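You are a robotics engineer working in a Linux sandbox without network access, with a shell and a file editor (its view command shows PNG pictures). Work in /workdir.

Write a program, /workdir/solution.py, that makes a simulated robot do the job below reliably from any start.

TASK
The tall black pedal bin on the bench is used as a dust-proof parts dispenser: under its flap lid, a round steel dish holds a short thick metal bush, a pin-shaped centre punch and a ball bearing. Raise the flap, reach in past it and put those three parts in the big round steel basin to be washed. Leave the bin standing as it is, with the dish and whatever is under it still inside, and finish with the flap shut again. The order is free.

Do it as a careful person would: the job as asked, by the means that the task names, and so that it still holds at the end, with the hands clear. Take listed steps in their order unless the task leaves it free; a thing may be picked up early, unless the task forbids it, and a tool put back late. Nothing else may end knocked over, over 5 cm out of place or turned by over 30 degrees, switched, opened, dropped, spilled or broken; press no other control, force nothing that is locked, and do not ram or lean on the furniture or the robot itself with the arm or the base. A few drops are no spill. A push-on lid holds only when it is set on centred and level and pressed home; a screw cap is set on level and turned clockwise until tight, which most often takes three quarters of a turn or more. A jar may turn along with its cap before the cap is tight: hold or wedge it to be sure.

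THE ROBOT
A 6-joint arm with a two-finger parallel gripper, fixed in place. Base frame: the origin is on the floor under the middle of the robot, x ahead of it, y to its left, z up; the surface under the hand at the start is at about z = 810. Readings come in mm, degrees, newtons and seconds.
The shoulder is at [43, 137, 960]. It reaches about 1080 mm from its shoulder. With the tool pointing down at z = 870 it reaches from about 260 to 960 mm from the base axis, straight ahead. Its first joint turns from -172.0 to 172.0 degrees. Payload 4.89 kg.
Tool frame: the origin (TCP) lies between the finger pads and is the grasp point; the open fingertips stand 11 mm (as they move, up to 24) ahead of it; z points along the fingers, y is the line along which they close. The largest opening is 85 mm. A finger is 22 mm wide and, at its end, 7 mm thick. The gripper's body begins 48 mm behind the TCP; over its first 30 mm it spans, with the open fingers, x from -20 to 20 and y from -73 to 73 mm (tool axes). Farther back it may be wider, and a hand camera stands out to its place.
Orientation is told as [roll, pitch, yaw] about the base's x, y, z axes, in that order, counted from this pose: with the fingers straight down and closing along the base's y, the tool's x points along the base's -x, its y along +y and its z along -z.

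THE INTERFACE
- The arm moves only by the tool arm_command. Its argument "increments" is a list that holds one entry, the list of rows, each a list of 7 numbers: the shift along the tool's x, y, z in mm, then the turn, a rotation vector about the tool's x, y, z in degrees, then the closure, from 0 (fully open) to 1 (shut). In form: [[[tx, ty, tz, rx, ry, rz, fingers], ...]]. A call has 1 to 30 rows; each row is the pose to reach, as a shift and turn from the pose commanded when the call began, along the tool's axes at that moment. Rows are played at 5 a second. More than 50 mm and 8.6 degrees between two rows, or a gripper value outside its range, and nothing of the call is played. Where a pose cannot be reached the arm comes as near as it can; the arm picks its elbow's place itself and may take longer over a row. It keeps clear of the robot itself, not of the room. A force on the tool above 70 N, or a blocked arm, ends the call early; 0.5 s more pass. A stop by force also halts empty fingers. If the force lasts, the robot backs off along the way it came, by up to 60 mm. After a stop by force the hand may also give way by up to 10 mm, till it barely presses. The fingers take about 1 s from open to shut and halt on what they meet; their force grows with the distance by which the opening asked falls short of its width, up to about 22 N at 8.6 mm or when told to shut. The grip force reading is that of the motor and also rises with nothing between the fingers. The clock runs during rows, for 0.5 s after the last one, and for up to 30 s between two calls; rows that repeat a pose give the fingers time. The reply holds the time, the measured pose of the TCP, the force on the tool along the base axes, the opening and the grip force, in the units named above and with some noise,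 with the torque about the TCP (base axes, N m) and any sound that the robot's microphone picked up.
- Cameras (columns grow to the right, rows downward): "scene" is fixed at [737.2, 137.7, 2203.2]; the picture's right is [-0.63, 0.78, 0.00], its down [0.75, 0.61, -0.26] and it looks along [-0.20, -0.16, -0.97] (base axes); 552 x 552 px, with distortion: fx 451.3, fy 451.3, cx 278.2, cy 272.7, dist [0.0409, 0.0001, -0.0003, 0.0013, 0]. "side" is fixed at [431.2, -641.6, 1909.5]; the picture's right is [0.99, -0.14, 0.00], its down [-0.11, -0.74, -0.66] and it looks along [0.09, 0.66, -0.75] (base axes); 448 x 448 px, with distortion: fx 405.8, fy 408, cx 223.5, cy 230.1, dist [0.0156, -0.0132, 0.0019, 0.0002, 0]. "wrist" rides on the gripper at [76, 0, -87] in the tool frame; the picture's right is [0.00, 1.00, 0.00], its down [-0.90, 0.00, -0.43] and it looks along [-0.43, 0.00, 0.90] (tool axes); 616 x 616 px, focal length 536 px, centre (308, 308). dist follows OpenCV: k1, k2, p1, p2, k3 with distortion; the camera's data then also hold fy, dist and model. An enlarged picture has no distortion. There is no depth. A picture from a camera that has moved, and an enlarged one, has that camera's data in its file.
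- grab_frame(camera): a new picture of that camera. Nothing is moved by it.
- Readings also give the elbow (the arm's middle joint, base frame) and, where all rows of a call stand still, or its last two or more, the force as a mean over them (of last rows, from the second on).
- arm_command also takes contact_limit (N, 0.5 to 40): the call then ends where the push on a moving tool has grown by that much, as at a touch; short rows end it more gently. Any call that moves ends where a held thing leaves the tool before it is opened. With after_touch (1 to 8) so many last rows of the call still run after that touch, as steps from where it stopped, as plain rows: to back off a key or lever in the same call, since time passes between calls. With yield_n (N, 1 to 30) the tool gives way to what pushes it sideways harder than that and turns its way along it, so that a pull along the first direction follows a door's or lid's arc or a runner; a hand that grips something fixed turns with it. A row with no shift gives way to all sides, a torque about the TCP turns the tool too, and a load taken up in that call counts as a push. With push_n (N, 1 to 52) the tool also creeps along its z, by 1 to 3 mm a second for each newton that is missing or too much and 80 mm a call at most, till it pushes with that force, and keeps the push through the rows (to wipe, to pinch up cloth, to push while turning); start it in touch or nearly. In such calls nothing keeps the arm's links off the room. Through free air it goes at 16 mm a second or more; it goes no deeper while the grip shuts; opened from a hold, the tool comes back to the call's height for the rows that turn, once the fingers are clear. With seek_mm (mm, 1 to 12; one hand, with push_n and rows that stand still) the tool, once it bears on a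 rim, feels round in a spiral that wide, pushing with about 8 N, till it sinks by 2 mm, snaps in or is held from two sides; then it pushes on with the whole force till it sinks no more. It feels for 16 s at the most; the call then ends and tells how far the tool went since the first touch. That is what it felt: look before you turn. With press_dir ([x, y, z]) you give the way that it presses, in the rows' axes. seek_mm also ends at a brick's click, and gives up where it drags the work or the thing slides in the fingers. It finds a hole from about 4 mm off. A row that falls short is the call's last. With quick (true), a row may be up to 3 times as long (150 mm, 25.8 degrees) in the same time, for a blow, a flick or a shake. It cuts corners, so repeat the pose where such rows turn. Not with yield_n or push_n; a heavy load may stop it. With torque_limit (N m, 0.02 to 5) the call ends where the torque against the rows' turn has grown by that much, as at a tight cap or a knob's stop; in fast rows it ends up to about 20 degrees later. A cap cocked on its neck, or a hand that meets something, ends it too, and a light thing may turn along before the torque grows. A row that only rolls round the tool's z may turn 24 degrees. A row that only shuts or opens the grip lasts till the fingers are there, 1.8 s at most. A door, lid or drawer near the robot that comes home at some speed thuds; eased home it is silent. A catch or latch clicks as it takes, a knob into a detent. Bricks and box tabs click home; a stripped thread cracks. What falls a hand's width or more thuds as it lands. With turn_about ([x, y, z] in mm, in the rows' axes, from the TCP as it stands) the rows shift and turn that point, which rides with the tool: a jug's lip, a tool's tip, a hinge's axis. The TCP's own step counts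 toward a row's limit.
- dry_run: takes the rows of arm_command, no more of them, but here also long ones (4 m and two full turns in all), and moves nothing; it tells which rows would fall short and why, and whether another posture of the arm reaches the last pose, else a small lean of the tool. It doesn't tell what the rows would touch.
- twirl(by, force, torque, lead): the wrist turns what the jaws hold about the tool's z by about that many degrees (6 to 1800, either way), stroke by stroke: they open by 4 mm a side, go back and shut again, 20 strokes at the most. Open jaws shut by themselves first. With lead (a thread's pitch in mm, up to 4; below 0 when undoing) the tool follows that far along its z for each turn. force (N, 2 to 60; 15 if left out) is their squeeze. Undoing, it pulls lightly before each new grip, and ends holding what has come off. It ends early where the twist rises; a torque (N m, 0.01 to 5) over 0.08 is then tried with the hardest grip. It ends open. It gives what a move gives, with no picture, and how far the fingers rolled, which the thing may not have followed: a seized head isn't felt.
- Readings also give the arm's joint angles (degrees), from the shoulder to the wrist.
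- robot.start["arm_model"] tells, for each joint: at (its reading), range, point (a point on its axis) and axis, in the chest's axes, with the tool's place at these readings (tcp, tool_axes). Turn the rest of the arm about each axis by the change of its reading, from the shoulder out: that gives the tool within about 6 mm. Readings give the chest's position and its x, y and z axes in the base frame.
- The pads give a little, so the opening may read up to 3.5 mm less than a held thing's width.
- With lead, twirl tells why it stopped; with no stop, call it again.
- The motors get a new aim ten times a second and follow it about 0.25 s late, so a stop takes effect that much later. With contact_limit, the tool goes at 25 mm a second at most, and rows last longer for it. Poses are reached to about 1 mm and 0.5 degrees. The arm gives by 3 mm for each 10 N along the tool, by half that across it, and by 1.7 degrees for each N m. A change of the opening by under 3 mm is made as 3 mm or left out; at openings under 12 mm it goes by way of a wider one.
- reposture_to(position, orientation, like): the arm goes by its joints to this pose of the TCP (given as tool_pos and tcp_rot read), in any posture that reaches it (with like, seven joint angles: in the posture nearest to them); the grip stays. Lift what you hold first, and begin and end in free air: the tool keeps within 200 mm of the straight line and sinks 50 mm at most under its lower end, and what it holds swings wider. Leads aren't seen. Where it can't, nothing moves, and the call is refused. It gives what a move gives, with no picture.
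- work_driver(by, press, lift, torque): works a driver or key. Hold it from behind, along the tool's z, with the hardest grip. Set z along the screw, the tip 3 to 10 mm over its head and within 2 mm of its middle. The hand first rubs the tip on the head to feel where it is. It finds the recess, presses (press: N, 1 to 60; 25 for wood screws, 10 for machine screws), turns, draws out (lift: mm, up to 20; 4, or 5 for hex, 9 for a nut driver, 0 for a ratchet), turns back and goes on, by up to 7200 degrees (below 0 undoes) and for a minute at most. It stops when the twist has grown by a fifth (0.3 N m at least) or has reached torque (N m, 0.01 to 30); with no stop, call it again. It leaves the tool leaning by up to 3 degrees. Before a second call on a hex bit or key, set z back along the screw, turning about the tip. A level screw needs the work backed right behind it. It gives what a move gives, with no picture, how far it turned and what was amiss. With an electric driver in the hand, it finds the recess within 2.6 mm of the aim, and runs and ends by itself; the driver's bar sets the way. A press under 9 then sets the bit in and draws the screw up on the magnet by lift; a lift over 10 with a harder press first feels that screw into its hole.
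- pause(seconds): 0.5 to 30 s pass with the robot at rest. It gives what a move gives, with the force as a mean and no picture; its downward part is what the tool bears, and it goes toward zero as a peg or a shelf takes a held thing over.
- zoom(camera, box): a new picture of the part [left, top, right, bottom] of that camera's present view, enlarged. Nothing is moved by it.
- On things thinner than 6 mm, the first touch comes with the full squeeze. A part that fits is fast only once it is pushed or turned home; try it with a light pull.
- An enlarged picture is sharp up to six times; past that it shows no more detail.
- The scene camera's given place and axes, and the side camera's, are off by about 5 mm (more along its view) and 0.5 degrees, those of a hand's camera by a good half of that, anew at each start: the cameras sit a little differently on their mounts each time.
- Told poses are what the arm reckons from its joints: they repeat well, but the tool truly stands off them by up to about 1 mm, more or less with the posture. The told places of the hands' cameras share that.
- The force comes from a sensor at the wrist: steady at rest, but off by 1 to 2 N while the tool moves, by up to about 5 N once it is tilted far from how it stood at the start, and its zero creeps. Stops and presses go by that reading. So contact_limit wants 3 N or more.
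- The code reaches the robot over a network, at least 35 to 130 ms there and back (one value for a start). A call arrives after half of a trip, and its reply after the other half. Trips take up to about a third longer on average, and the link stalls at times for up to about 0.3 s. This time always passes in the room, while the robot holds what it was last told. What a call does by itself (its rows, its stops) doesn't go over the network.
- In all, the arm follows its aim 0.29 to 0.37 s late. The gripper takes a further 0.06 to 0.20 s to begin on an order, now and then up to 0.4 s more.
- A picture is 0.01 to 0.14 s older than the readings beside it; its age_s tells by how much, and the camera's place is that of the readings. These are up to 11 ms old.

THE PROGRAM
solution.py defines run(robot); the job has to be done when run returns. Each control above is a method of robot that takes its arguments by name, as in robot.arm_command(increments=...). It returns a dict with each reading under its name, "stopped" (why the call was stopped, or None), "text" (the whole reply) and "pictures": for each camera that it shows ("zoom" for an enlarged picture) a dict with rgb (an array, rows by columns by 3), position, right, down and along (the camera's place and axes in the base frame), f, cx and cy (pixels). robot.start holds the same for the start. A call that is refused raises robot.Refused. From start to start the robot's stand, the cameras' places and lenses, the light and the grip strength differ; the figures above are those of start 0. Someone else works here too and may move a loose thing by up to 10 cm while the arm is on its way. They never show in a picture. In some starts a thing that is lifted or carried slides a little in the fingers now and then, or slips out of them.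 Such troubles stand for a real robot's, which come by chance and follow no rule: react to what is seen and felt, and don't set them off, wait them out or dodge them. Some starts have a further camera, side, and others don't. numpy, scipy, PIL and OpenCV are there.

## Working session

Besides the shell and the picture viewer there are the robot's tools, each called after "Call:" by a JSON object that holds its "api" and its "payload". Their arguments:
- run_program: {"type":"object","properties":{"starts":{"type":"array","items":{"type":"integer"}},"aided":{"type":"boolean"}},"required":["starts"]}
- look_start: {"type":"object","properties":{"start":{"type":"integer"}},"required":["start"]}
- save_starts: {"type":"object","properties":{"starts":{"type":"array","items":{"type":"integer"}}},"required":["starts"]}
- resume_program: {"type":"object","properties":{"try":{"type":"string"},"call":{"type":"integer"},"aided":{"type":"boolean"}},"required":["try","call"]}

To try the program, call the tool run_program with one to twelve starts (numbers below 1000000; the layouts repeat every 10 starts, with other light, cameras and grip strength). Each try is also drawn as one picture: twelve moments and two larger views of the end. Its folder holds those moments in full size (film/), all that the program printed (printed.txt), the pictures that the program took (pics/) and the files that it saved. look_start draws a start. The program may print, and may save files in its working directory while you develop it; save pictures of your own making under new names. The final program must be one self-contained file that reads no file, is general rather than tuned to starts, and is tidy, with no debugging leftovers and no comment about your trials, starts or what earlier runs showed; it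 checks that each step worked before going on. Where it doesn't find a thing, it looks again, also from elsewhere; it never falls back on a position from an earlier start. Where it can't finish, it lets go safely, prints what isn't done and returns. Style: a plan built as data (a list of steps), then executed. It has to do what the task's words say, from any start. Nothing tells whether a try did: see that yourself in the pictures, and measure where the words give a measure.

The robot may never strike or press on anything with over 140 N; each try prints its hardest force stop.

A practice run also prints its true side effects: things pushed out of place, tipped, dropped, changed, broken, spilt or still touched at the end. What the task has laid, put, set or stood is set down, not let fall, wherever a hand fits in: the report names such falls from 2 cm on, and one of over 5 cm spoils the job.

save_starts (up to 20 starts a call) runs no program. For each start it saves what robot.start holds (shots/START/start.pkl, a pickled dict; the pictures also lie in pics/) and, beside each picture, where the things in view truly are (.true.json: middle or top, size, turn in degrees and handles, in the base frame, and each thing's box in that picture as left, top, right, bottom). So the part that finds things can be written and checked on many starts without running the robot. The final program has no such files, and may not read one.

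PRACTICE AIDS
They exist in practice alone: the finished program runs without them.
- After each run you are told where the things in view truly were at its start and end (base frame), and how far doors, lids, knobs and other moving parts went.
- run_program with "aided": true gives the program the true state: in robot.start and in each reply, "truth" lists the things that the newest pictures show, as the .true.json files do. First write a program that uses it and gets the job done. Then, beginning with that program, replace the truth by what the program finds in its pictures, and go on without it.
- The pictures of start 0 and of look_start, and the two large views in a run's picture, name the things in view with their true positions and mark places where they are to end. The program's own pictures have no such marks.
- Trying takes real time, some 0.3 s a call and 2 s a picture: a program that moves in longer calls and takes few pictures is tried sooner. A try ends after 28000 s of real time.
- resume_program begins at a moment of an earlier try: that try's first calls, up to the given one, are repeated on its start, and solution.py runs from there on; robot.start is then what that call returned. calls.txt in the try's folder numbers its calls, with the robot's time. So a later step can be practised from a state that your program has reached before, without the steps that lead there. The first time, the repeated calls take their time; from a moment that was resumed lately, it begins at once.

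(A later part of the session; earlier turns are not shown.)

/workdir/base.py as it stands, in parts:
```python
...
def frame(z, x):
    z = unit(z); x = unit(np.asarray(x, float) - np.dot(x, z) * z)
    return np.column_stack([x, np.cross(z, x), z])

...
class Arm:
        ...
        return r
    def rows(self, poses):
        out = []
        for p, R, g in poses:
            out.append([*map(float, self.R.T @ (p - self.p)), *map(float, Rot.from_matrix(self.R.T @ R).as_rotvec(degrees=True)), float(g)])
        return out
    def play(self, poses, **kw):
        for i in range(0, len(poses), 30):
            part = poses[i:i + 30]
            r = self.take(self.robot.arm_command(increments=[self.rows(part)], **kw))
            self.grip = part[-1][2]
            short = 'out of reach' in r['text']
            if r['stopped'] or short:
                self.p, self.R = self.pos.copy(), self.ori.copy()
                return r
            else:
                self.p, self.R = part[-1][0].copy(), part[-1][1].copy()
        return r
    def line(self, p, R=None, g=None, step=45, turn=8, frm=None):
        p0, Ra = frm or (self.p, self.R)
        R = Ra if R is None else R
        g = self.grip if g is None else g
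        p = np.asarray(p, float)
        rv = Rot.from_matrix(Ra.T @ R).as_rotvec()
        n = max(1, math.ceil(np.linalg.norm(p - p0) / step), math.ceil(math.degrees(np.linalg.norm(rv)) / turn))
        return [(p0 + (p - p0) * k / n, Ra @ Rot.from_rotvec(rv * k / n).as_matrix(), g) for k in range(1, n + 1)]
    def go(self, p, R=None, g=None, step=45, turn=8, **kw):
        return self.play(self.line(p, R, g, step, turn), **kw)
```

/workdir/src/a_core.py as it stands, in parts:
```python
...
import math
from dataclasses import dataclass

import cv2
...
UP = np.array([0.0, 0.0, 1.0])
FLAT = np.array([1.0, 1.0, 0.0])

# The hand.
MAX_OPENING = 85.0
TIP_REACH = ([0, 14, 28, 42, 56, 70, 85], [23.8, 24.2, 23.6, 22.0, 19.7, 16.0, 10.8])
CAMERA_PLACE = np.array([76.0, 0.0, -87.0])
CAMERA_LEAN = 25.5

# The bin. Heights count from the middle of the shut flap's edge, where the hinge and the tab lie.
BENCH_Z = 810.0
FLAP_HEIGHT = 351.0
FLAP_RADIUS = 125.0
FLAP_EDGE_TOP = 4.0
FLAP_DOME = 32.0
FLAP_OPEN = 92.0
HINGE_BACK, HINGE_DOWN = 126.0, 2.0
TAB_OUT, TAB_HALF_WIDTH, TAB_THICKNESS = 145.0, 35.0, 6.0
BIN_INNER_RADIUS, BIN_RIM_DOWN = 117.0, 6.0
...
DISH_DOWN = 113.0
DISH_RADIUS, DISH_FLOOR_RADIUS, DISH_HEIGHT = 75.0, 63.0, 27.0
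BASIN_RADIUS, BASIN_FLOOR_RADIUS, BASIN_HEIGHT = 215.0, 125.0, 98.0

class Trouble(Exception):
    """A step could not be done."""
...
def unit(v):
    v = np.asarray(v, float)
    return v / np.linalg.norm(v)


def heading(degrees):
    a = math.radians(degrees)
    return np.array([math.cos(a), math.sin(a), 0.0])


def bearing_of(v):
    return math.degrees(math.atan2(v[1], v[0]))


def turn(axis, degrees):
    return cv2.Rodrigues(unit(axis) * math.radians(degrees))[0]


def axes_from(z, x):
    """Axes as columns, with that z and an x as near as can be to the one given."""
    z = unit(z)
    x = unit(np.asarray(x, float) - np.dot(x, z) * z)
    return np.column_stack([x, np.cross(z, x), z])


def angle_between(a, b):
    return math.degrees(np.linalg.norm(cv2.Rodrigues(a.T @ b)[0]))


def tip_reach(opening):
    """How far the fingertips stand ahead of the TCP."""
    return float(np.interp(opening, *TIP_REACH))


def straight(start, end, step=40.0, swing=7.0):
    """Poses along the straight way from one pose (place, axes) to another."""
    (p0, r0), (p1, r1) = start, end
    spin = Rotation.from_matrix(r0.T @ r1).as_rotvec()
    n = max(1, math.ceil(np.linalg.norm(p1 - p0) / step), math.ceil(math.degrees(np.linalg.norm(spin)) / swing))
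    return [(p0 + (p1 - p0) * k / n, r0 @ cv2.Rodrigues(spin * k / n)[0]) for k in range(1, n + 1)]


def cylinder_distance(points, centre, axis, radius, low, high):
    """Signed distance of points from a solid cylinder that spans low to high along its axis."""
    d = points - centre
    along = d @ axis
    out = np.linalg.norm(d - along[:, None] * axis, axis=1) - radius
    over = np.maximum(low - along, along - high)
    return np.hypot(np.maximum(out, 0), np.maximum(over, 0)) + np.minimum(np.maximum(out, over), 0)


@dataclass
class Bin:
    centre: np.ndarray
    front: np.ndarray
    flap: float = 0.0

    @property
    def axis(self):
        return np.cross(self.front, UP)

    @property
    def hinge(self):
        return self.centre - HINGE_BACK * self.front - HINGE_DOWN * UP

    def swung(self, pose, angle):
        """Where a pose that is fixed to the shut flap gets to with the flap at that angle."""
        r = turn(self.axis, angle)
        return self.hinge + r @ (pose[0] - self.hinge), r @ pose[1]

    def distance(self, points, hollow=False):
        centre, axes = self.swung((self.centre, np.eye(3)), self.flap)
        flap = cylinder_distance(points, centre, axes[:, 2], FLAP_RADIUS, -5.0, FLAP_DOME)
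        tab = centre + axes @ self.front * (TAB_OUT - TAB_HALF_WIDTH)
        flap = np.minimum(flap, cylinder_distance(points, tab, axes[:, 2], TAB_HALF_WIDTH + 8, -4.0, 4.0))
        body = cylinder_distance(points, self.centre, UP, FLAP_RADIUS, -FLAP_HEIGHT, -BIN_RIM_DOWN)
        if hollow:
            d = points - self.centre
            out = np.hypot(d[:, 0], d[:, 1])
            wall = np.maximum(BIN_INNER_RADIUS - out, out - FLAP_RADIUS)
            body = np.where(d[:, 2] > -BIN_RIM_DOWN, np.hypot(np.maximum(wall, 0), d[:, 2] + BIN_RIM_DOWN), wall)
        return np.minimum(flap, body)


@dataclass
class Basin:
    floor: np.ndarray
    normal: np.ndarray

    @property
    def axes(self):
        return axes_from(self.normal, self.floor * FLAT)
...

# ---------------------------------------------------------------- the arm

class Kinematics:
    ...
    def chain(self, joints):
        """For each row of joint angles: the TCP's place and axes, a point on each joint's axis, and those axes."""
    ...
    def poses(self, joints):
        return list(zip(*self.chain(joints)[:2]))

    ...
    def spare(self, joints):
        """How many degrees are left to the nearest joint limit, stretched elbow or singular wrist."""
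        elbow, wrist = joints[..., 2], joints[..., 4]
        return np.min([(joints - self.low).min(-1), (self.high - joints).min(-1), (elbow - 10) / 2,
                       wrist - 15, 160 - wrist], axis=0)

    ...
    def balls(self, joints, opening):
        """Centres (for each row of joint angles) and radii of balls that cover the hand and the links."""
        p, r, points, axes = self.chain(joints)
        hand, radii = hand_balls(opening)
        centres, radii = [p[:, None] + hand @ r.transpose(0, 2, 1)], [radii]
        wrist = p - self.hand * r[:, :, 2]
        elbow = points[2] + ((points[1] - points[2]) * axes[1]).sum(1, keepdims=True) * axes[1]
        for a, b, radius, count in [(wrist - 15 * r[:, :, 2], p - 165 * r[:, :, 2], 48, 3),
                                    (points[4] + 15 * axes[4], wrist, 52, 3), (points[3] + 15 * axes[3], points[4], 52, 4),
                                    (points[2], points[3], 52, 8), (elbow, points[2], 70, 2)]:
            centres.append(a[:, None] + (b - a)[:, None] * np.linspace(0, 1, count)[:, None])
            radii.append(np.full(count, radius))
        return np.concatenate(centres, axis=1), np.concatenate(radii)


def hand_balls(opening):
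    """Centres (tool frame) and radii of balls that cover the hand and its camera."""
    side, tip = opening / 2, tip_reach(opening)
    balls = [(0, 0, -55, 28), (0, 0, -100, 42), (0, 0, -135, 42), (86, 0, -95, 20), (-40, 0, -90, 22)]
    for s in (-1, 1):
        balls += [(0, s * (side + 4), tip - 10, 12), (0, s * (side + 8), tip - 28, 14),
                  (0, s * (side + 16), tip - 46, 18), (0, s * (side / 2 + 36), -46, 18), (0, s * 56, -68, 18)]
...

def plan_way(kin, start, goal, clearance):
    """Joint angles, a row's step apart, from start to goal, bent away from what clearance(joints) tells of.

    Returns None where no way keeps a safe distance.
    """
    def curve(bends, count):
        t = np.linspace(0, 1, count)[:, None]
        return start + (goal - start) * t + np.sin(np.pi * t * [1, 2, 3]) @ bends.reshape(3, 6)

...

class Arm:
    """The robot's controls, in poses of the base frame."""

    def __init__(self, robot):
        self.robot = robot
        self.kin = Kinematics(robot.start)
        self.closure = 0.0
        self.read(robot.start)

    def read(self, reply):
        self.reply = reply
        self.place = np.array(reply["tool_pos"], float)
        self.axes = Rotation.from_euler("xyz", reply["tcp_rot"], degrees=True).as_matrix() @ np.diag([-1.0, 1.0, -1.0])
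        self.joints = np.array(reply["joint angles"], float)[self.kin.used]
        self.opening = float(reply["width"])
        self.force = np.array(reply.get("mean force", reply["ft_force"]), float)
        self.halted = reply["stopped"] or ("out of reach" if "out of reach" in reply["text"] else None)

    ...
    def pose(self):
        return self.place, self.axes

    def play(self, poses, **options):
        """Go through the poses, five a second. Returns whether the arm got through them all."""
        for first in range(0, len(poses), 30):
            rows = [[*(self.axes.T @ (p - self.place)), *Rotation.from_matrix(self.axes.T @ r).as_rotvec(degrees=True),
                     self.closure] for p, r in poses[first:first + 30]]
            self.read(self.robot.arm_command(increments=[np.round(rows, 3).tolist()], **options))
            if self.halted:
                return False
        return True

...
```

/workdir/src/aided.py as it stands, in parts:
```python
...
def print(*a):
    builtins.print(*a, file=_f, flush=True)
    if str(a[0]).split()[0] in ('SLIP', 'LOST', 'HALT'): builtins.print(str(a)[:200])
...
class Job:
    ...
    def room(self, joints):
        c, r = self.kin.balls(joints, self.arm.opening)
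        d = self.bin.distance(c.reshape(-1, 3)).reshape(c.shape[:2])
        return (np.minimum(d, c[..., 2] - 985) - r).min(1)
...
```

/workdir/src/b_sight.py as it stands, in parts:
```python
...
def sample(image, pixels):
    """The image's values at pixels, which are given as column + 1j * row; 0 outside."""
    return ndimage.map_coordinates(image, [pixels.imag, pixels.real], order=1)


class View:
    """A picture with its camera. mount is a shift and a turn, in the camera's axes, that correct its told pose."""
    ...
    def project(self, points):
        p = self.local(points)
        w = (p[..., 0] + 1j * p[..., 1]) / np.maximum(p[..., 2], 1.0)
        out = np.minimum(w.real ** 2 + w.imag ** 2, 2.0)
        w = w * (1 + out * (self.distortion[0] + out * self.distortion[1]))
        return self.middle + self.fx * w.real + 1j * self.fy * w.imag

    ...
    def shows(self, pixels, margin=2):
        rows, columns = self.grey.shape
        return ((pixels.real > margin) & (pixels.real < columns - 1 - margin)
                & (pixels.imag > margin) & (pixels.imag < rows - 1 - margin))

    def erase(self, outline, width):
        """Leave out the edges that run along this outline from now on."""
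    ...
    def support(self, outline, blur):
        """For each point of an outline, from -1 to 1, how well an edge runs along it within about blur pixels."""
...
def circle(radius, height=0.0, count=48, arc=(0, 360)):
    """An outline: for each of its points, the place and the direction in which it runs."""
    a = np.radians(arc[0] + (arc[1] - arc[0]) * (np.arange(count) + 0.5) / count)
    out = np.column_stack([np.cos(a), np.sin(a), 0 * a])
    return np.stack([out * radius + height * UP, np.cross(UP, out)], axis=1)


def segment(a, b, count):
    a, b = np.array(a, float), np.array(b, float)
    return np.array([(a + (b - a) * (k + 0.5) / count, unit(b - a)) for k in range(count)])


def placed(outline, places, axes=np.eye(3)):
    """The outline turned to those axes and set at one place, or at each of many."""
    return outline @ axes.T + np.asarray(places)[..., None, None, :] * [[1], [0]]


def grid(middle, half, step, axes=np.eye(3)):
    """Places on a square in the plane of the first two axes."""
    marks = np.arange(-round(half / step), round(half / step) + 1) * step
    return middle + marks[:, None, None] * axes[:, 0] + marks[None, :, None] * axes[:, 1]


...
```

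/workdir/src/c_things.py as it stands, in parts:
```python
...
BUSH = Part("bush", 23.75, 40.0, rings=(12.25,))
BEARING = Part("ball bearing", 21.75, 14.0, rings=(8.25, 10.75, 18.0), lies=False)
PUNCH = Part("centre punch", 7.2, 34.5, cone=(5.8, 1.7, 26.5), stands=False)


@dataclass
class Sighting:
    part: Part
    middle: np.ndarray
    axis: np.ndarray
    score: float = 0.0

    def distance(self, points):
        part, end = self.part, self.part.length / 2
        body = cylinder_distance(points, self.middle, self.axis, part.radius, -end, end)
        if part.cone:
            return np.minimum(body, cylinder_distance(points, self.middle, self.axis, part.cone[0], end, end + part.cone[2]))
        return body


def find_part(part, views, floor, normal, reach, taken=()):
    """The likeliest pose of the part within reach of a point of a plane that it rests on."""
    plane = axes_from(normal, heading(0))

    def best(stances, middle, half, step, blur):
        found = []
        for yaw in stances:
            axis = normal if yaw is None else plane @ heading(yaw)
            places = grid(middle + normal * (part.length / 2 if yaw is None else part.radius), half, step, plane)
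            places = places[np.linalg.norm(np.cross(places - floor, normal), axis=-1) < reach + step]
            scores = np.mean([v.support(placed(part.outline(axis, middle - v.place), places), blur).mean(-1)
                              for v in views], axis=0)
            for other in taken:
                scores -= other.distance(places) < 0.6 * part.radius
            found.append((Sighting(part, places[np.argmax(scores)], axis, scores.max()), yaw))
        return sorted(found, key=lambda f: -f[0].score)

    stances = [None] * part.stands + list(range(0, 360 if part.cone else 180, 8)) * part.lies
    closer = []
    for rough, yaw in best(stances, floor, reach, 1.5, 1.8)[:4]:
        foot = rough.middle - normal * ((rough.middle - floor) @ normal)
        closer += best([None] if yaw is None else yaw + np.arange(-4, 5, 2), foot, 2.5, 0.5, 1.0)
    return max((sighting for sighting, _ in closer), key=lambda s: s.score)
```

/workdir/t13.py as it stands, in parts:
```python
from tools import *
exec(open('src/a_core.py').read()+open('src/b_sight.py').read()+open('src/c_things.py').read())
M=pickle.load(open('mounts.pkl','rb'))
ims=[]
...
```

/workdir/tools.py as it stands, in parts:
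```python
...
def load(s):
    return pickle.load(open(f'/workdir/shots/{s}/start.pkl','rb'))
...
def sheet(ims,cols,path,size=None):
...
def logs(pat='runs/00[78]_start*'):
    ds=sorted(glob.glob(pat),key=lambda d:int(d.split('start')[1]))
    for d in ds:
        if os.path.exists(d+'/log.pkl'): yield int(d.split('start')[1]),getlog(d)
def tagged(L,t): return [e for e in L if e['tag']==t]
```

```bash
cd /workdir && cp -r src src_old && python3 - <<'EOF'
s=open('src/a_core.py').read()
def rep(a,b):
    global s
    assert s.count(a)==1,a
    s=s.replace(a,b)
rep('''from dataclasses import dataclass
''','''from dataclasses import dataclass, replace
''')
rep('''# The hand.
MAX_OPENING = 85.0
''','''# The robot: its hand, the hand's camera, and the post with the sensor head beside its turret.
MAX_OPENING = 85.0
FINGER_HALF_WIDTH = 11.0
''')
rep('''CAMERA_LEAN = 25.5
''','''CAMERA_LEAN = 25.5
MOUNT_SPREAD = [2.0, 2.0, 4.0, 0.3, 0.3, 0.3]
POST, POST_RADIUS = np.array([-60.0, -170.0, 0.0]), 22.0
HEAD, HEAD_RADIUS = np.array([-150.0, -70.0, 1686.0]), 250.0

# The bench, and the height above which nothing but the bin stands on it.
BENCH_Z = 810.0
CLUTTER_Z = BENCH_Z + 200.0
''')
rep('''BENCH_Z = 810.0
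FLAP_HEIGHT''','FLAP_HEIGHT')
rep('FLAP_EDGE_TOP = 4.0','FLAP_EDGE_TOP = 5.0')
rep('FLAP_OPEN = 92.0','SHUT, OPEN = 0.0, 92.5')
rep('TAB_OUT, TAB_HALF_WIDTH, TAB_THICKNESS = 145.0, 35.0, 6.0','TAB_OUT, TAB_HALF_WIDTH, TAB_TOP = 145.0, 35.0, 4.0')
rep('''DISH_RADIUS, DISH_FLOOR_RADIUS, DISH_HEIGHT = 75.0, 63.0, 27.0
BASIN_RADIUS, BASIN_FLOOR_RADIUS, BASIN_HEIGHT = 215.0, 125.0, 98.0''','''DISH_RADIUS, DISH_INNER_RADIUS, DISH_FLOOR_RADIUS, DISH_HEIGHT = 75.0, 71.0, 63.25, 28.5
BASIN_FLOOR_RADIUS, BASIN_HEIGHT = 122.0, 102.0
# The basin's rings as radius, height, and 1 where the edge is darker on its outside or -1 where it is brighter.
BASIN_RINGS = [(212.0, 102.0, 1), (181.0, 99.0, -1), (96.5, -1.0, -1), (98.5, 1.0, 1), (171.5, 82.0, -1), (175.5, 86.0, 1)]''')
rep('along[:, None] * axis, axis=1)','along[..., None] * axis, axis=-1)')
a=s.index('@dataclass\nclass Bin:'); b=s.index('# ---------------------------------------------------------------- the arm')
s=s[:a]+'''@dataclass
class Bin:
    """The pedal bin. flap holds each angle that its flap may stand at."""
    centre: np.ndarray
    front: np.ndarray
    flap: tuple = (SHUT,)

    @property
    def axis(self):
        return np.cross(self.front, UP)

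    def swung(self, pose, angle):
        """Where a pose that is fixed to the shut flap gets to with the flap at that angle."""
        hinge, r = self.centre - HINGE_BACK * self.front - HINGE_DOWN * UP, turn(self.axis, angle)
        return hinge + r @ (pose[0] - hinge), r @ pose[1]

    def distance(self, points, hollow=False):
        gaps = cylinder_distance(points, self.centre, UP, FLAP_RADIUS, -FLAP_HEIGHT, -BIN_RIM_DOWN)
        if hollow:
            d = points - self.centre
            out = np.hypot(d[..., 0], d[..., 1])
            wall, over = np.maximum(BIN_INNER_RADIUS - out, out - FLAP_RADIUS), d[..., 2] + BIN_RIM_DOWN
            gaps = np.where(over > 0, np.hypot(np.maximum(wall, 0), over), wall)
        for angle in self.flap:
            centre, axes = self.swung((self.centre, np.eye(3)), angle)
            tab = centre + axes @ self.front * (TAB_OUT - TAB_HALF_WIDTH)
            gaps = np.min([gaps, cylinder_distance(points, centre, axes[:, 2], FLAP_RADIUS, -5.0, FLAP_DOME),
                           cylinder_distance(points, tab, axes[:, 2], TAB_HALF_WIDTH + 8, -TAB_TOP, TAB_TOP)], axis=0)
        return gaps


@dataclass
class Basin:
    """The middle of the basin's floor, and axes with z out of the floor and x away from the robot."""
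    floor: np.ndarray
    axes: np.ndarray

    @property
    def normal(self):
        return self.axes[:, 2]

    @property
    def rim(self):
        return self.floor + BASIN_HEIGHT * self.normal


'''+s[b:]
rep('''        return np.concatenate(centres, axis=1), np.concatenate(radii)

''','''        return np.concatenate(centres, axis=1), np.concatenate(radii)

    def own_room(self, joints):
        """Roughly how far the arm keeps from the robot's own post and head."""
        centres, radii = self.balls(joints, MAX_OPENING)
        post = np.linalg.norm((centres - POST) * FLAT, axis=-1) - POST_RADIUS
        return (np.minimum(post, np.linalg.norm(centres - HEAD, axis=-1) - HEAD_RADIUS) - radii).min(-1)

''')
a=s.index('def plan_way('); b=s.index('class Arm:')
s=s[:a]+'''def ways(kin, start, goal, room):
    """Yields safe ways from start to goal, as joint angles a row's step apart, bent away from what room(joints) tells of."""
    def curve(bends, count):
        t = np.linspace(0, 1, count)[:, None]
        return start + (goal - start) * t + np.sin(np.pi * t * [1, 2, 3]) @ bends.reshape(3, 6)

    def wanted(measure, gap):
        first, last = measure(np.array([start, goal]))
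        return np.minimum(gap, np.minimum(first + np.linspace(0, 300, 30), last + np.linspace(300, 0, 30)))

    def cost(bends):
        track = curve(bends, 30)
        return np.r_[np.maximum(from_things - room(track), 0), np.maximum(from_robot - kin.own_room(track), 0),
                     5 * np.maximum(2.5 - kin.spare(track), 0), 0.25 * bends]

    rng, from_things = np.random.default_rng(0), wanted(room, 45.0)
    for attempt in range(8):
        from_robot = wanted(kin.own_room, 30.0 + 10 * attempt)
        bends = np.r_[rng.normal(0, 12, 6) * (attempt > 0), np.zeros(12)]
        if np.abs(cost(bends)).max() > 3:
            bends = least_squares(cost, bends, x_scale=10.0, max_nfev=25, ftol=1e-2).x
        track = curve(bends, 240)
        gaps = room(track)
        if gaps.min() > min(18.0, gaps[0] - 2, gaps[-1] - 2) and kin.spare(track[8:-8]).min() > 0:
            p, r, _, _ = kin.chain(track)
            swing = np.degrees(Rotation.from_matrix(r[1:] @ r[:-1].transpose(0, 2, 1)).magnitude())
            rows = np.r_[0, np.cumsum(np.maximum(np.linalg.norm(np.diff(p, axis=0), axis=1) / 38, swing / 7) + 1e-9)]
            marks = np.linspace(0, rows[-1], math.ceil(rows[-1]) + 1)[1:]
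            yield np.column_stack([np.interp(marks, rows, column) for column in track.T])


'''+s[b:]
a=s.index('    def play(self')
s=s[:a]+'''    def rows(self, poses):
        rows = [[*(self.axes.T @ (p - self.place)), *Rotation.from_matrix(self.axes.T @ r).as_rotvec(degrees=True), self.closure]
                for p, r in poses]
        return [np.round(rows, 3).tolist()]

    def can_play(self, poses):
        thinned = poses[::-math.ceil(len(poses) / 30)][::-1]
        return "short by" not in self.robot.dry_run(increments=self.rows(thinned))["text"]

    def play(self, poses, **options):
        """Go through the poses, five a second. Returns whether the arm got through them all."""
        for first in range(0, len(poses), 30):
            self.read(self.robot.arm_command(increments=self.rows(poses[first:first + 30]), **options))
            if self.halted:
                return False
        return True

    def line(self, place, axes=None, step=40.0, **options):
        return self.play(straight(self.pose, (place, self.axes if axes is None else axes), step), **options)

    def settle(self, pose):
        """Take up what is left between the measured pose and the one wanted."""
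        for _ in range(2):
            if np.linalg.norm(pose[0] - self.place) > 0.8 or angle_between(pose[1], self.axes) > 0.4:
                self.line(*pose)

    def touch(self, place, axes):
        """Creep toward a place. Returns whether something firm stopped the hand short of it."""
        for attempt in range(5):
            before = self.place
            if self.line(place, axes, step=2.0, contact_limit=3.0):
                return False
            if attempt and np.linalg.norm(self.place - before) < 1.5:
                break
        return True

    def fingers(self, opening):
        self.closure = float(np.clip(1 - opening / MAX_OPENING, 0, 1))
        self.play([self.pose] * 2)
'''
rep('''        self.force = np.array(reply.get("mean force", reply["ft_force"]), float)
''','')
open('src/a_core.py','w').write(s)
EOF
cat > src/c_find.py <<'EOF'


# ---------------------------------------------------------------- the bin, the dish and the basin in pictures

FLAP_EDGE = circle(FLAP_RADIUS, FLAP_EDGE_TOP, 90)
FLAP_FACE = np.concatenate([circle(r, 15.0, count)[:, 0] for r, count in ((20, 4), (50, 10), (80, 14), (103, 20))])
TAB_EDGE = np.concatenate([segment((TAB_OUT, -28, 3), (TAB_OUT, 28, 3), 14), segment((122, 38, 3), (140, 35, 3), 6),
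                           segment((122, -38, 3), (140, -35, 3), 6)])
DISH_EDGE = circle(DISH_RADIUS, DISH_HEIGHT, 90)
DISH_FLOOR_EDGE = circle(DISH_FLOOR_RADIUS, 0.0, 45)


def leanings(*angles):
    return [np.eye(3)] + [turn(heading(way), angle) for angle in angles for way in range(0, 360, 45)]


def best_place(outline, view, near, half, depth, step, blur, axes=np.eye(3)):
    """The place in a block about near where the view supports the outline most, and that support."""
    found = []
    for height in np.arange(-depth, depth + 1, 2.0 * step):
        places = grid(near + height * UP, half, step).reshape(-1, 3)
        scores = view.support(placed(outline, places, axes), blur).mean(-1)
        found.append((places[np.argmax(scores)], scores.max()))
    return max(found, key=lambda f: f[1])


def flap_likeness(view, places):
    """How much a far view looks like the flap at each place: a round edge about a smooth, dark face."""
    edge = view.support(placed(FLAP_EDGE[::2], places), 1.5).mean(-1)
    face = view.project(places[..., None, :] + FLAP_FACE)
    busy = np.where(view.shows(face), sample(ndimage.gaussian_filter(np.abs(view.edges) ** 3, 2), face), 0.15).mean(-1)
    bright = np.median(sample(view.grey, face), axis=-1)
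    return edge - 6 * np.maximum(busy - 0.05, 0) - 0.08 * np.maximum(bright - 10, 0)


def rim_likeness(view, places, axes):
    """How much the view looks like the basin's rim at each place: a band brighter than both its sides."""
    band, inside, outside = (sample(view.grey, view.project(places[..., None, :] + circle(r, h, 24)[:, 0] @ axes.T))
                             for r, h in ((197, 0), (165, -15), (232, 0)))
    return np.clip(np.minimum(band - inside, band - outside) / 2, -0.5, 1).mean(-1)


def basin_likeness(view, places):
    return np.max([rim_likeness(view, places, axes) for axes in leanings(9)], axis=0)


def find_flap(view, near):
    """The middle of the shut flap in a view from above, or None."""
    rough, _ = best_place(FLAP_EDGE[::2], view, near, 120, 32, 4.0, 4.0)
    centre, share = fit(lambda x: [(view, placed(FLAP_EDGE, x), 0)], rough, 30.0, (10, 6, 3, 2))
    return centre if share > 0.6 else None


def find_front(views, centre):
    """The direction in which the tab stands out from the flap, or None."""
    ways_out = np.arange(0, 360, 0.5)
    outlines = np.array([placed(TAB_EDGE, centre, turn(UP, way)) for way in ways_out])
    scores = np.mean([view.support(outlines, 2.0).mean(-1) for view in views], axis=0)
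    if scores.max() < 0.35:
        return None
    (way,), _ = fit(lambda x: [(view, placed(TAB_EDGE, centre, turn(UP, x[0])), 0) for view in views],
                    [ways_out[np.argmax(scores)]], 5.0, (4, 2))
    return heading(way)


def find_dish(view, near, depth):
    """The middle of the dish's floor, at most depth above or below near, or None."""
    rough, _ = best_place(np.concatenate([DISH_EDGE[::2], DISH_FLOOR_EDGE[::2]]), view, near, 110, depth, 2.5, 2.5)
    floor, share = fit(lambda x: [(view, placed(DISH_EDGE, x), 1)], rough, [10.0, 10.0, depth + 0.05], (8, 4, 2))
    return floor if share > 0.7 else None


def calibrate(mount, flap_views, flap, dish_views=(), dish=np.zeros(3)):
    """Correct the hand camera's mount so that its views from different sides agree. Returns the flap's and dish's places."""
    def sightings(x):
        mount[:] = x[:6]
        return ([(view, placed(FLAP_EDGE, x[6:9]), 0) for view in flap_views]
                + [(view, placed(DISH_EDGE, x[9:]), 1) for view in dish_views])

    values, share = fit(sightings, np.r_[np.zeros(6), flap, dish], np.r_[MOUNT_SPREAD, [30.0] * 6], (14, 8, 4, 2, 2))
    if share < 0.7:
        mount[:] = 0
        raise Trouble("the views from different sides do not agree")
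    mount[:] = values[:6]
    return values[6:9], values[9:]


def find_basin(view, near, outward):
    """The basin whose rim lies about near, or None."""
    places = grid(near, 128, 8.0).reshape(-1, 3)
    rim = places[np.argmax(basin_likeness(view, places))]
    outline = np.concatenate([circle(r, h - BASIN_HEIGHT, 36) for r, h, _ in BASIN_RINGS[:3]])
    (rim, _), axes = max(((best_place(outline, view, rim, 20, 32, 4.0, 3.0, axes), axes) for axes in leanings(6, 12)),
                         key=lambda f: f[0][1])

    def basin(x):
        return Basin(x[:3], axes_from([x[3], x[4], 100.0], outward))

    def rings(count):
        return lambda x: [(view, placed(circle(r, h, 72), x[:3], basin(x).axes), sign) for r, h, sign in BASIN_RINGS[:count]]

    values, _ = fit(rings(3), np.r_[rim - BASIN_HEIGHT * axes[:, 2], 100 * axes[:2, 2]], 30.0, (10, 6))
    values, share = fit(rings(6), values, 30.0, (4, 3, 2))
    return basin(values) if share > 0.4 else None
EOF
cat > t14.py <<'EOF'
from tools import *
exec(''.join(open('src/'+f).read() for f in ('a_core.py','b_sight.py','c_find.py')))
np.set_printoptions(precision=1,suppress=True,linewidth=200)
import time
_fit=fit; last=[]
def fit(*a):
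    r=_fit(*a); last.append(round(float(r[1]),2)); return r
rng=np.random.default_rng(1)
for s,L in logs():
    if s==8: continue
    mount=np.zeros(6); last.clear(); t0=time.time()
    V=lambda t: View(tagged(L,t)[0]['pic'],mount)
    T=tagged(L,'dish0')[0]['truth']; lid=tagged(L,'lid0')[0]['truth']['pedal bin lid']
    u=unit((np.array(lid['handles'][0])-lid['centre'])*FLAT); c=np.array(lid['pivot'])+126*u+2*UP
    lv=[V('lid0'),V('lid1')]
    cs=[find_flap(v,c+rng.uniform(-1,1,3)*[90,90,15]) for v in lv]
    c1,_=calibrate(mount,lv,np.mean(cs,0)); f=find_front(lv,c1)
    dv=[V('dish0'),V('dish1'),V('dish2')]; t1=time.time()
    ds=[find_dish(v,c1-DISH_DOWN*UP+rng.uniform(-1,1,3)*[30,30,15],40) for v in dv]
    c2,d=calibrate(mount,lv,c1,dv,np.mean(ds,0)); t2=time.time()
    dt=np.array([*T['steel parts dish']['centre'][:2],1048])
    hv=[find_dish(V('hover '+n),d,0)-dt for n in ('swing arm bush','ball bearing','centre punch')]
    bs=T['steel basin']; n = unit(UP - heading(bs['yaw'] + 90) * math.tan(math.radians(10))); bf=np.array(bs['centre']) - 51 * n; t3=time.time()
    b=find_basin(V('basin1'),bf+100*n+rng.uniform(-1,1,3)*[90,90,15],bf*FLAT); t4=time.time()
    neg=[find_flap(V('basin1'),bf*FLAT+1161*UP),find_dish(V('lidend'),d,40),find_basin(V('lid0'),c-200*UP,c*FLAT)]
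    print(s,'lid',c1-c,c2-c,'yaw %.1f'%((bearing_of(f)-bearing_of(u)+180)%360-180),'dish',d-dt,np.abs(hv).max(0),'basin',b.floor-bf,'%.1f°'%math.degrees(math.acos(b.normal@n)),neg,np.diff([t0,t1,t2,t3,t4]))
    print('     ',last)
EOF
python3 t14.py
```

```text
0 lid [ 0.4 -2.1  2.2] [ 0.4 -2.1 -0.1] yaw -0.0 dish [ 0.4 -0.9 -0.4] [0.4 1.2 0.4] basin [-0.3 -2.2 -0.2] 0.3° [None, None, None] [0.7 3.4 0.3 0.4]
      [0.9, 0.86, 0.88, 1.0, 1.0, 1.0, 0.91, 0.93, 0.99, 1.0, 0.93, 0.75, 0.87, 0.39, 0.18, 0.09, 0.11]
1 lid [ 1.8 -0.8 -5.7] [ 1.8 -0.8 -1. ] yaw -0.3 dish [ 1.2 -0.3 -0.7] [1.4 0.5 0.7] basin [ 3.2  2.3 -2. ] 6.8° [None, None, None] [0.6 3.2 0.3 0.4]
      [0.87, 0.84, 0.87, 0.77, 1.0, 1.0, 0.92, 0.93, 1.0, 1.0, 0.94, 0.32, 0.57, 0.56, 0.28, 0.09, 0.11]
2 lid [-0.4 -1.4 -2.1] [-0.4 -1.4  0.7] yaw -0.1 dish [-0.4 -0.3 -0.3] [0.6 0.6 0.3] basin [-1.9 -1.3  0.2] 0.5° [None, None, None] [0.6 3.2 0.3 0.4]
      [0.86, 0.93, 0.92, 0.9, 1.0, 0.99, 0.94, 0.94, 1.0, 1.0, 0.94, 0.71, 0.87, 0.47, 0.27, 0.07, 0.14]
3 lid [-0.5 -0.5  0.1] [-0.5 -0.5  0.2] yaw -0.2 dish [-0.2  0.8 -0.4] [0.5 1.  0.4] basin [-1.7  0.5 -0.3] 0.3° [None, None, None] [0.5 2.8 0.3 0.4]
      [0.92, 0.91, 0.93, 1.0, 1.0, 1.0, 0.97, 0.95, 1.0, 1.0, 0.94, 0.74, 0.88, 0.54, 0.29, 0.15, 0.16]
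4 lid [ 0.8 -1.5  0.7] [ 0.8 -1.5 -0.1] yaw -0.3 dish [-0.1 -1.   0.1] [0.8 1.1 0.1] basin [ 0.8 -1.3  0. ] 0.3° [None, None, None] [0.5 2.8 0.3 0.4]
      [0.79, 0.83, 0.81, 0.85, 0.99, 1.0, 0.92, 0.9, 1.0, 1.0, 0.93, 0.71, 0.85, 0.45, 0.17, 0.07, 0.09]
5 lid [-0.3 -1.1 -3.4] [-0.3 -1.1 -0.5] yaw 0.2 dish [-0.2  0.2 -0.5] [0.3 0.3 0.5] basin [-0.4 -0.4 -0.4] 0.3° [None, None, None] [0.5 2.8 0.3 0.4]
      [0.9, 0.87, 0.89, 0.85, 0.96, 0.99, 0.94, 0.94, 0.75, 1.0, 0.93, 0.72, 0.86, 0.54, 0.19, 0.07, 0.11]
6 lid [ 0.6 -0.8  7.7] [ 0.6 -0.8  0.7] yaw 0.1 dish [0.6 0.2 0.2] [0.7 0.3 0.2] basin [-0.4  0.2  0.8] 0.3° [None, None, None] [0.6 3.1 0.3 0.4]
      [0.94, 0.94, 0.92, 1.0, 1.0, 1.0, 0.96, 0.96, 1.0, 1.0, 0.93, 0.73, 0.88, 0.43, 0.11, 0.06, 0.12]
7 lid [ 1.4 -1.1 -1.2] [ 1.4 -1.1 -1.5] yaw -0.4 dish [ 0.6 -0.5 -0.8] [1.1 0.8 0.8] basin [ 1.1 -0.4 -1.3] 0.2° [None, None, None] [0.5 2.5 0.3 0.4]
      [0.88, 0.88, 0.85, 0.87, 0.99, 0.98, 0.93, 0.93, 1.0, 1.0, 0.93, 0.69, 0.84, 0.46, 0.17, 0.08, 0.1]
9 lid [ 0.5 -1.4 -1. ] [ 0.5 -1.4  0.2] yaw -0.2 dish [-0.5 -0.8  0.2] [0.7 1.1 0.2] basin [-0.2 -2.4 -0.1] 0.6° [None, None, None] [0.5 2.6 0.3 0.3]
      [0.9, 0.89, 0.9, 0.83, 0.99, 0.98, 0.91, 0.93, 1.0, 1.0, 0.94, 0.75, 0.86, 0.55, 0.24, 0.07, 0.14]
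10 lid [-0.6 -1.8 -1.7] [-0.6 -1.8  0.3] yaw -0.3 dish [-0.7 -0.6  0.1] [1.3 1.  0.1] basin [-1.3 -1.9 -0.1] 0.4° [None, None, None] [0.5 2.6 0.3 0.3]
      [0.86, 0.91, 0.88, 1.0, 0.99, 0.99, 0.92, 0.93, 1.0, 1.0, 0.93, 0.74, 0.85, 0.47, 0.12, 0.11, 0.14]
11 lid [ 1.  -1.3  6.5] [ 1.  -1.4  0. ] yaw -0.2 dish [ 0.3 -0.5 -0.9] [0.4 0.8 0.9] basin [-2.4 -1.9 -0.9] 0.6° [None, None, None] [0.5 2.7 0.3 0.3]
      [0.92, 0.92, 0.92, 0.92, 1.0, 1.0, 0.96, 0.96, 1.0, 1.0, 0.96, 0.73, 0.87, 0.42, 0.24, 0.09, 0.11]
12 lid [ 0.5 -1.   4.7] [ 0.5 -1.   0.8] yaw 0.1 dish [ 0.6 -0.   0.6] [0.7 0.2 0.6] basin [2.  0.3 0.6] 5.7° [array([ 714. ,  202.7, 1129.3]), None, None] [0.5 2.6 0.3 0.4]
      [0.89, 0.88, 0.89, 0.9, 0.99, 1.0, 0.94, 0.94, 1.0, 1.0, 0.94, 0.32, 0.56, 0.66, 0.18, 0.09, 0.13]
13 lid [-0.8 -2.1  2. ] [-0.8 -2.1  1.1] yaw -0.3 dish [-1.  -1.1  0.4] [1.2 1.2 0.4] basin [-2.2 -2.9 -0. ] 0.5° [None, None, None] [0.5 2.7 0.3 0.3]
      [0.89, 0.93, 0.93, 1.0, 0.99, 1.0, 0.94, 0.94, 1.0, 1.0, 0.97, 0.73, 0.86, 0.48, 0.16, 0.11, 0.14]
14 lid [ 1.1  0.3 -4.2] [1.1 0.3 0.3] yaw -0.1 dish [ 0.5  0.8 -0.1] [0.5 1.  0.1] basin [-1.  -0.5  0.7] 0.4° [None, None, None] [0.5 2.7 0.3 0.3]
      [0.91, 0.89, 0.89, 0.79, 0.99, 1.0, 1.0, 0.96, 1.0, 1.0, 0.94, 0.74, 0.87, 0.55, 0.31, 0.12, 0.13]
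15 lid [ 0.5 -1.   9. ] [ 0.4 -1.   0.9] yaw 0.3 dish [0.3 0.1 0.4] [0.8 0.4 0.4] basin [1.4 0.4 0.5] 5.5° [None, None, None] [0.5 2.6 0.3 0.4]
      [0.92, 0.91, 0.91, 0.92, 0.99, 0.99, 0.96, 0.95, 1.0, 1.0, 0.94, 0.28, 0.57, 0.52, 0.33, 0.1, 0.12]
16 lid [-1.1 -1.6  5.5] [-1.1 -1.6  1.1] yaw 0.3 dish [-1.1 -0.3  0.4] [1.5 0.9 0.4] basin [-2.2 -0.5  0.7] 0.3° [None, None, None] [0.5 2.6 0.3 0.3]
      [0.91, 0.91, 0.93, 1.0, 0.99, 0.97, 0.92, 0.95, 1.0, 1.0, 0.94, 0.76, 0.87, 0.45, 0.17, 0.07, 0.09]
17 lid [ 0.4 -1.1 -3.5] [ 0.4 -1.1  0.2] yaw -0.4 dish [-0.3 -0.6 -0.2] [0.6 0.8 0.2] basin [-0.2 -2.1  0.2] 0.5° [None, None, None] [0.5 2.4 0.3 0.3]
      [0.89, 0.86, 0.88, 0.83, 0.99, 1.0, 0.93, 0.94, 1.0, 1.0, 0.93, 0.72, 0.85, 0.5, 0.27, 0.1, 0.14]
```

```bash
cd /workdir && python3 - <<'EOF'
s=open('src/c_find.py').read()
a=s.index('def find_basin(')
s=s[:a]+'''def find_basin(view, near, outward):
    """The basin whose rim lies about near, or None."""
    def basin(x):
        return Basin(x[:3], axes_from([x[3], x[4], 100.0], outward))

    def rings(count):
        return lambda x: [(view, placed(circle(r, h, 72), x[:3], basin(x).axes), sign) for r, h, sign in BASIN_RINGS[:count]]

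    places = grid(near, 128, 8.0).reshape(-1, 3)
    rough = places[np.argmax(basin_likeness(view, places))]
    outline = np.concatenate([circle(r, h - BASIN_HEIGHT, 36) for r, h, _ in BASIN_RINGS[:3]])
    guesses = [(*best_place(outline, view, rough, 20, 32, 4.0, 3.0, axes), axes[:, 2]) for axes in leanings(5, 10, 15)]
    fits = []
    for rim, _, normal in sorted(guesses, key=lambda g: -g[1])[:6]:
        values, _ = fit(rings(3), np.r_[rim - BASIN_HEIGHT * normal, 100 * normal[:2]], 30.0, (10, 6))
        fits.append(fit(rings(6), values, 30.0, (4, 3, 2)))
    values, share = max(fits, key=lambda f: f[1])
    return basin(values) if share > 0.5 else None


def basin_map(view, basin):
    """The basin's floor as seen from straight above, a mm to a cell, as the logarithm of its brightness."""
    grey = np.log(sample(view.grey, view.project(grid(basin.floor, MAP_HALF, 1.0, basin.axes))) ** 2 + 2)
    return grey - np.median(grey)


def clutter_map(floor):
    """From 0 to 1, where a map of the floor shows edges that cross the basin's own rings."""
    x, y = np.indices(floor.shape) - MAP_HALF
    by_x, by_y = np.gradient(ndimage.gaussian_filter(floor, 0.8))
    return np.clip((np.abs(by_y * x - by_x * y) / (np.hypot(x, y) + 1) - 0.06) / 0.05, 0, 1)


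def changed_area(before, after):
    """The largest patch, in square mm, in which two maps of the basin's floor differ."""
    change = np.maximum(ndimage.minimum_filter(before, 3) - after, after - ndimage.maximum_filter(before, 3))
    inside = np.hypot(*(np.indices(before.shape) - MAP_HALF)) < MAP_HALF
    patches, _ = ndimage.label(inside & (ndimage.gaussian_filter(np.maximum(change, 0), 2.5) > 0.12))
    return np.bincount(patches.ravel(), minlength=2)[1:].max()
'''
s=s.replace("share > 0.6 else","share > 0.7 else")
s=s.replace("DISH_FLOOR_EDGE = circle(DISH_FLOOR_RADIUS, 0.0, 45)\n","DISH_FLOOR_EDGE = circle(DISH_FLOOR_RADIUS, 0.0, 45)\nMAP_HALF = 150\n")
open('src/c_find.py','w').write(s)
s=open('src/a_core.py').read()
s=s.replace("HINGE_BACK, HINGE_DOWN = 126.0","HINGE_BACK, HINGE_DOWN = 125.0")
open('src/a_core.py','w').write(s)
EOF
git mv 2>/dev/null; mv src/c_things.py src/d_parts.py
python3 - <<'EOF'
s=open('/workdir/src/d_parts.py').read()
s=s.replace('''stands=False)
''','''stands=False)
PARTS = (BUSH, BEARING, PUNCH)
''')
s=s.replace('''    score: float = 0.0

''','''    score: float = 0.0

    @property
    def upright(self):
        return abs(self.axis[2]) > 0.7

    def points(self):
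        """Points spread over the part's surface."""
        part, end = self.part, self.part.length / 2
        sections = [(part.radius, -end), (part.radius, 0), (part.radius, end), (part.radius / 2, 0)]
        if part.cone:
            sections += [(part.cone[0], end + part.cone[2] / 2), (part.cone[1], end + part.cone[2])]
        outline = np.concatenate([circle(r, h, 12) for r, h in sections])
        return placed(outline, self.middle, axes_from(self.axis, UP + heading(0)))[:, 0]

''')
s+='''

def find_in_dish(part, views, floor, taken=()):
    """The part as the views show it in the dish, or None."""
    for view in views:
        view.erase(placed(circle(DISH_FLOOR_RADIUS, 0.0, 2000), floor), 2)
        view.erase(placed(circle(DISH_INNER_RADIUS + 2, DISH_HEIGHT - 1, 2500), floor), 7)
    sighting = find_part(part, views, floor, DISH_FLOOR_RADIUS + 3 - part.radius, taken)
    return sighting if sighting.score > (0.3 if part.cone else 0.4) else None


def finger_points(opening):
    """Corners of both fingers near their ends, in the tool's frame."""
    tip = tip_reach(opening)
    return np.array([(x, side * (opening / 2 + y), tip - back) for side in (-1, 1)
                     for x in (-FINGER_HALF_WIDTH, 0, FINGER_HALF_WIDTH)
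                     for y, back in ((0, 0), (7, 0), (0, 12), (13, 7), (13, 16), (13, 26))])


def dish_distance(points, floor):
    """Signed distance of points from the dish's sloping wall."""
    d = points - floor
    out, height = np.hypot(d[..., 0], d[..., 1]), d[..., 2]
    wall = np.interp(height, [0, DISH_HEIGHT - 2], [DISH_FLOOR_RADIUS, DISH_INNER_RADIUS]) - out
    return np.where(height > DISH_HEIGHT, np.hypot(np.maximum(wall, 0), height - DISH_HEIGHT), wall)


@dataclass
class Grasp:
    """The hand's pose round a part, the opening on the way there, and the part's width between the fingers."""
    sighting: Sighting
    place: np.ndarray
    axes: np.ndarray
    opening: float
    width: float
    height: float

    @property
    def pose(self):
        return self.place, self.axes


def grasps(sighting, floor):
    """All ways to take the part from above. height is the TCP's above what the part rests on."""
    part = sighting.part
    if sighting.upright:
        holds = [(heading(yaw), 2 * part.radius, max(3.0, part.length - 21)) for yaw in range(0, 360, 10)]
    else:
        holds = [(way * sighting.axis, 2 * part.radius, max(3.0, part.radius - 9)) for way in (1, -1)]
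        if not part.cone:
            holds += [(way * np.cross(UP, sighting.axis), part.length, part.radius - 5) for way in (1, -1)]
    for x, width, tips in holds:
        for shift in (4.0, -3.0, 10.0) if part.cone else (0.0,):
            for play in (13.0, 8.0):
                height = tips + tip_reach(width)
                place = (sighting.middle + shift * sighting.axis) * FLAT + (floor[2] + height) * UP
                yield Grasp(sighting, place, axes_from(-UP, x), width + play, width, height)


def free_spot(basin, clutter, grasp):
    """The pose that sets the held part down on the emptiest stretch of the basin's floor, rather high than low."""
    axes = axes_from(-basin.normal, -basin.axes[:, 0])
    held = np.concatenate([(grasp.sighting.points() - grasp.place) @ grasp.axes, finger_points(grasp.opening)])
    body = np.array([(x, y, 0) for x in (-25, 0, 25) for y in range(-75, 76, 15)])
    spots = grid(np.zeros(3), BASIN_FLOOR_RADIUS, 3.0).reshape(-1, 3)
    cost = -0.001 * spots @ basin.axes[2]
    for points, blur, weight in ((body, 14.0, 0.6), (held, 6.0, 1.0)):
        cells = (spots[:, None] + points @ axes.T @ basin.axes)[..., :2]
        cost += weight * ndimage.map_coordinates(ndimage.gaussian_filter(clutter, blur), cells.T + MAP_HALF, order=1).mean(0)
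    cost[np.linalg.norm(cells, axis=-1).max(-1) > BASIN_FLOOR_RADIUS] = np.inf
    return basin.floor + basin.axes @ spots[np.argmin(cost)] + grasp.height * basin.normal, axes
'''
a=s.index('def find_part('); b=s.index('def find_in_dish(')
s=s[:a]+'''def find_part(part, views, floor, reach, taken=()):
    """The likeliest pose of the part on a level floor, within reach of that point and clear of the parts in taken."""
    def best(stances, middle, half, step, blur):
        found = []
        for yaw in stances:
            axis = UP if yaw is None else heading(yaw)
            places = grid(middle + UP * (part.length / 2 if yaw is None else part.radius), half, step)
            places = places[np.linalg.norm((places - floor) * FLAT, axis=-1) < reach + step]
            scores = np.mean([view.support(placed(part.outline(axis, middle - view.place), places), blur).mean(-1)
                              for view in views], axis=0)
            for other in taken:
                scores -= other.distance(places) < 0.6 * part.radius
            found.append((Sighting(part, places[np.argmax(scores)], axis, scores.max()), yaw))
        return sorted(found, key=lambda f: -f[0].score)

    stances = [None] * part.stands + list(range(0, 360 if part.cone else 180, 8)) * part.lies
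    closer = []
    for rough, yaw in best(stances, floor, reach, 1.5, 1.8)[:4]:
        closer += best([None] if yaw is None else yaw + np.arange(-4, 5, 2), rough.middle * FLAT + floor * UP, 2.5, 0.5, 1.0)
    return max((sighting for sighting, _ in closer), key=lambda s: s.score)


'''+s[b:]
open('/workdir/src/d_parts.py','w').write(s)
EOF
cat > t15.py <<'EOF'
from tools import *
exec(''.join(open('src/'+f).read() for f in ('a_core.py','b_sight.py','c_find.py','d_parts.py')))
np.set_printoptions(precision=1,suppress=True,linewidth=200)
import time
M=pickle.load(open('mounts.pkl','rb'))
rng=np.random.default_rng(1); ims=[]
for s,L in logs():
    if s==8: continue
    mount=M[s][:6]
    V=lambda t: View(tagged(L,t)[0]['pic'],mount)
    T=tagged(L,'dish0')[0]['truth']
    bs=T['steel basin']; n = unit(UP - heading(bs['yaw'] + 90) * math.tan(math.radians(10))); bf=np.array(bs['centre']) - 51 * n; t3=time.time()
    v=V('basin1')
    bb=[find_basin(v,bf+100*n+rng.uniform(-1,1,3)*[90,90,15],bf*FLAT) for _ in range(3)]; b=bb[0]
    m=basin_map(v,b); cl=clutter_map(m)
    fl=np.array([0,0,0.]); o=[]
    im=np.dstack([np.clip(128+m*70,0,255)]*3); im[...,0]=np.maximum(im[...,0],cl*255)
    for sg in (Sighting(BUSH,UP*20,UP),Sighting(BEARING,UP*7,UP),Sighting(PUNCH,UP*7,heading(0))):
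        g=next(grasps(sg,fl)); p,A=free_spot(b,cl,g); q=(p-b.floor)@b.axes; o.append(q[:2])
        pts=((sg.points()-g.place)@g.axes@A.T+p-b.floor)@b.axes
        for x,y,_ in pts+150: im[int(x),int(y)]=(0,255,0); cl[int(x)-1:int(x)+2,int(y)-1:int(y)+2]=1
        for x,y,_ in (finger_points(g.opening)@A.T+p-b.floor)@b.axes+150: im[int(x),int(y)]=(0,128,255)
    ims.append(im.astype(np.uint8))
    m2,m3=basin_map(V('basin2'),b),basin_map(V('basin3'),b)
    mm=m2.copy(); mm[170:,190:]=m3[170:,190:]; m0=m2.copy(); m0[:170]=m3[:170]
    print(s,[('%.1f°'%math.degrees(math.acos(b.normal@n)),np.abs(b.floor-bf).max().round(1).item()) for b in bb],o,changed_area(m2,m3),changed_area(m2,mm),changed_area(m2,m0))
sheet(ims[:12],4,'v.png',450)
EOF
python3 t15.py
```

```text
0 [('0.4°', 2.2), ('0.3°', 2.2), ('0.4°', 2.2)] [array([96., -9.]), array([78., 42.]), array([ 63., -69.])] 4066 476 109
1 [('0.4°', 1.6), ('0.4°', 1.6), ('0.4°', 1.5)] [array([ 96., -12.]), array([78., 42.]), array([ 60., -72.])] 3934 442 463
2 [('1.1°', 1.7), ('0.5°', 1.9), ('1.0°', 1.7)] [array([96.,  9.]), array([ 75., -45.]), array([78., 54.])] 4115 652 21
3 [('0.4°', 1.7), ('0.4°', 1.6), ('0.3°', 1.7)] [array([96., -0.]), array([ 75., -45.]), array([81., 51.])] 4029 611 47
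4 [('0.3°', 1.3), ('0.6°', 1.2), ('0.5°', 1.2)] [array([ 96., -12.]), array([78., 42.]), array([ 60., -72.])] 3940 432 22
5 [('0.3°', 0.4), ('0.5°', 0.4), ('0.3°', 0.4)] [array([96., -6.]), array([99.,  9.]), array([78., 54.])] 3980 463 21
6 [('0.3°', 0.8), ('0.3°', 0.8), ('0.3°', 0.8)] [array([ 96., -12.]), array([78., 42.]), array([ 63., -69.])] 4038 503 64
7 [('0.3°', 1.2), ('0.3°', 1.2), ('0.3°', 1.2)] [array([ 96., -12.]), array([99.,  9.]), array([ 60., -72.])] 3973 398 20
9 [('0.6°', 2.4), ('0.6°', 2.4), ('0.6°', 2.4)] [array([ 96., -12.]), array([78., 42.]), array([ 60., -72.])] 3971 440 67
10 [('0.8°', 1.8), ('0.4°', 1.9), ('0.4°', 1.9)] [array([ 96., -12.]), array([78., 42.]), array([ 60., -72.])] 4033 521 449
11 [('0.6°', 2.4), ('0.6°', 2.4), ('1.0°', 2.3)] [array([96., -9.]), array([78., 42.]), array([ 60., -72.])] 4034 348 154
12 [('0.5°', 1.1), ('0.5°', 1.1), ('0.5°', 1.1)] [array([96., -9.]), array([78., 42.]), array([ 60., -72.])] 4018 450 136
13 [('0.6°', 2.9), ('0.5°', 2.9), ('0.5°', 2.9)] [array([96., -9.]), array([78., 42.]), array([ 63., -69.])] 4032 637 184
14 [('0.4°', 1.0), ('0.4°', 1.0), ('0.4°', 1.0)] [array([96., -9.]), array([78., 42.]), array([ 60., -72.])] 4041 473 411
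15 [('0.5°', 1.1), ('0.5°', 1.1), ('0.5°', 1.1)] [array([96., -6.]), array([99.,  9.]), array([78., 54.])] 4033 567 55
16 [('0.4°', 2.2), ('0.6°', 2.0), ('0.3°', 2.2)] [array([96., -9.]), array([78., 42.]), array([ 63., -69.])] 4033 618 161
17 [('1.3°', 1.7), ('0.5°', 2.1), ('0.5°', 2.1)] [array([ 96., -12.]), array([99.,  9.]), array([78., 54.])] 4030 453 15
```

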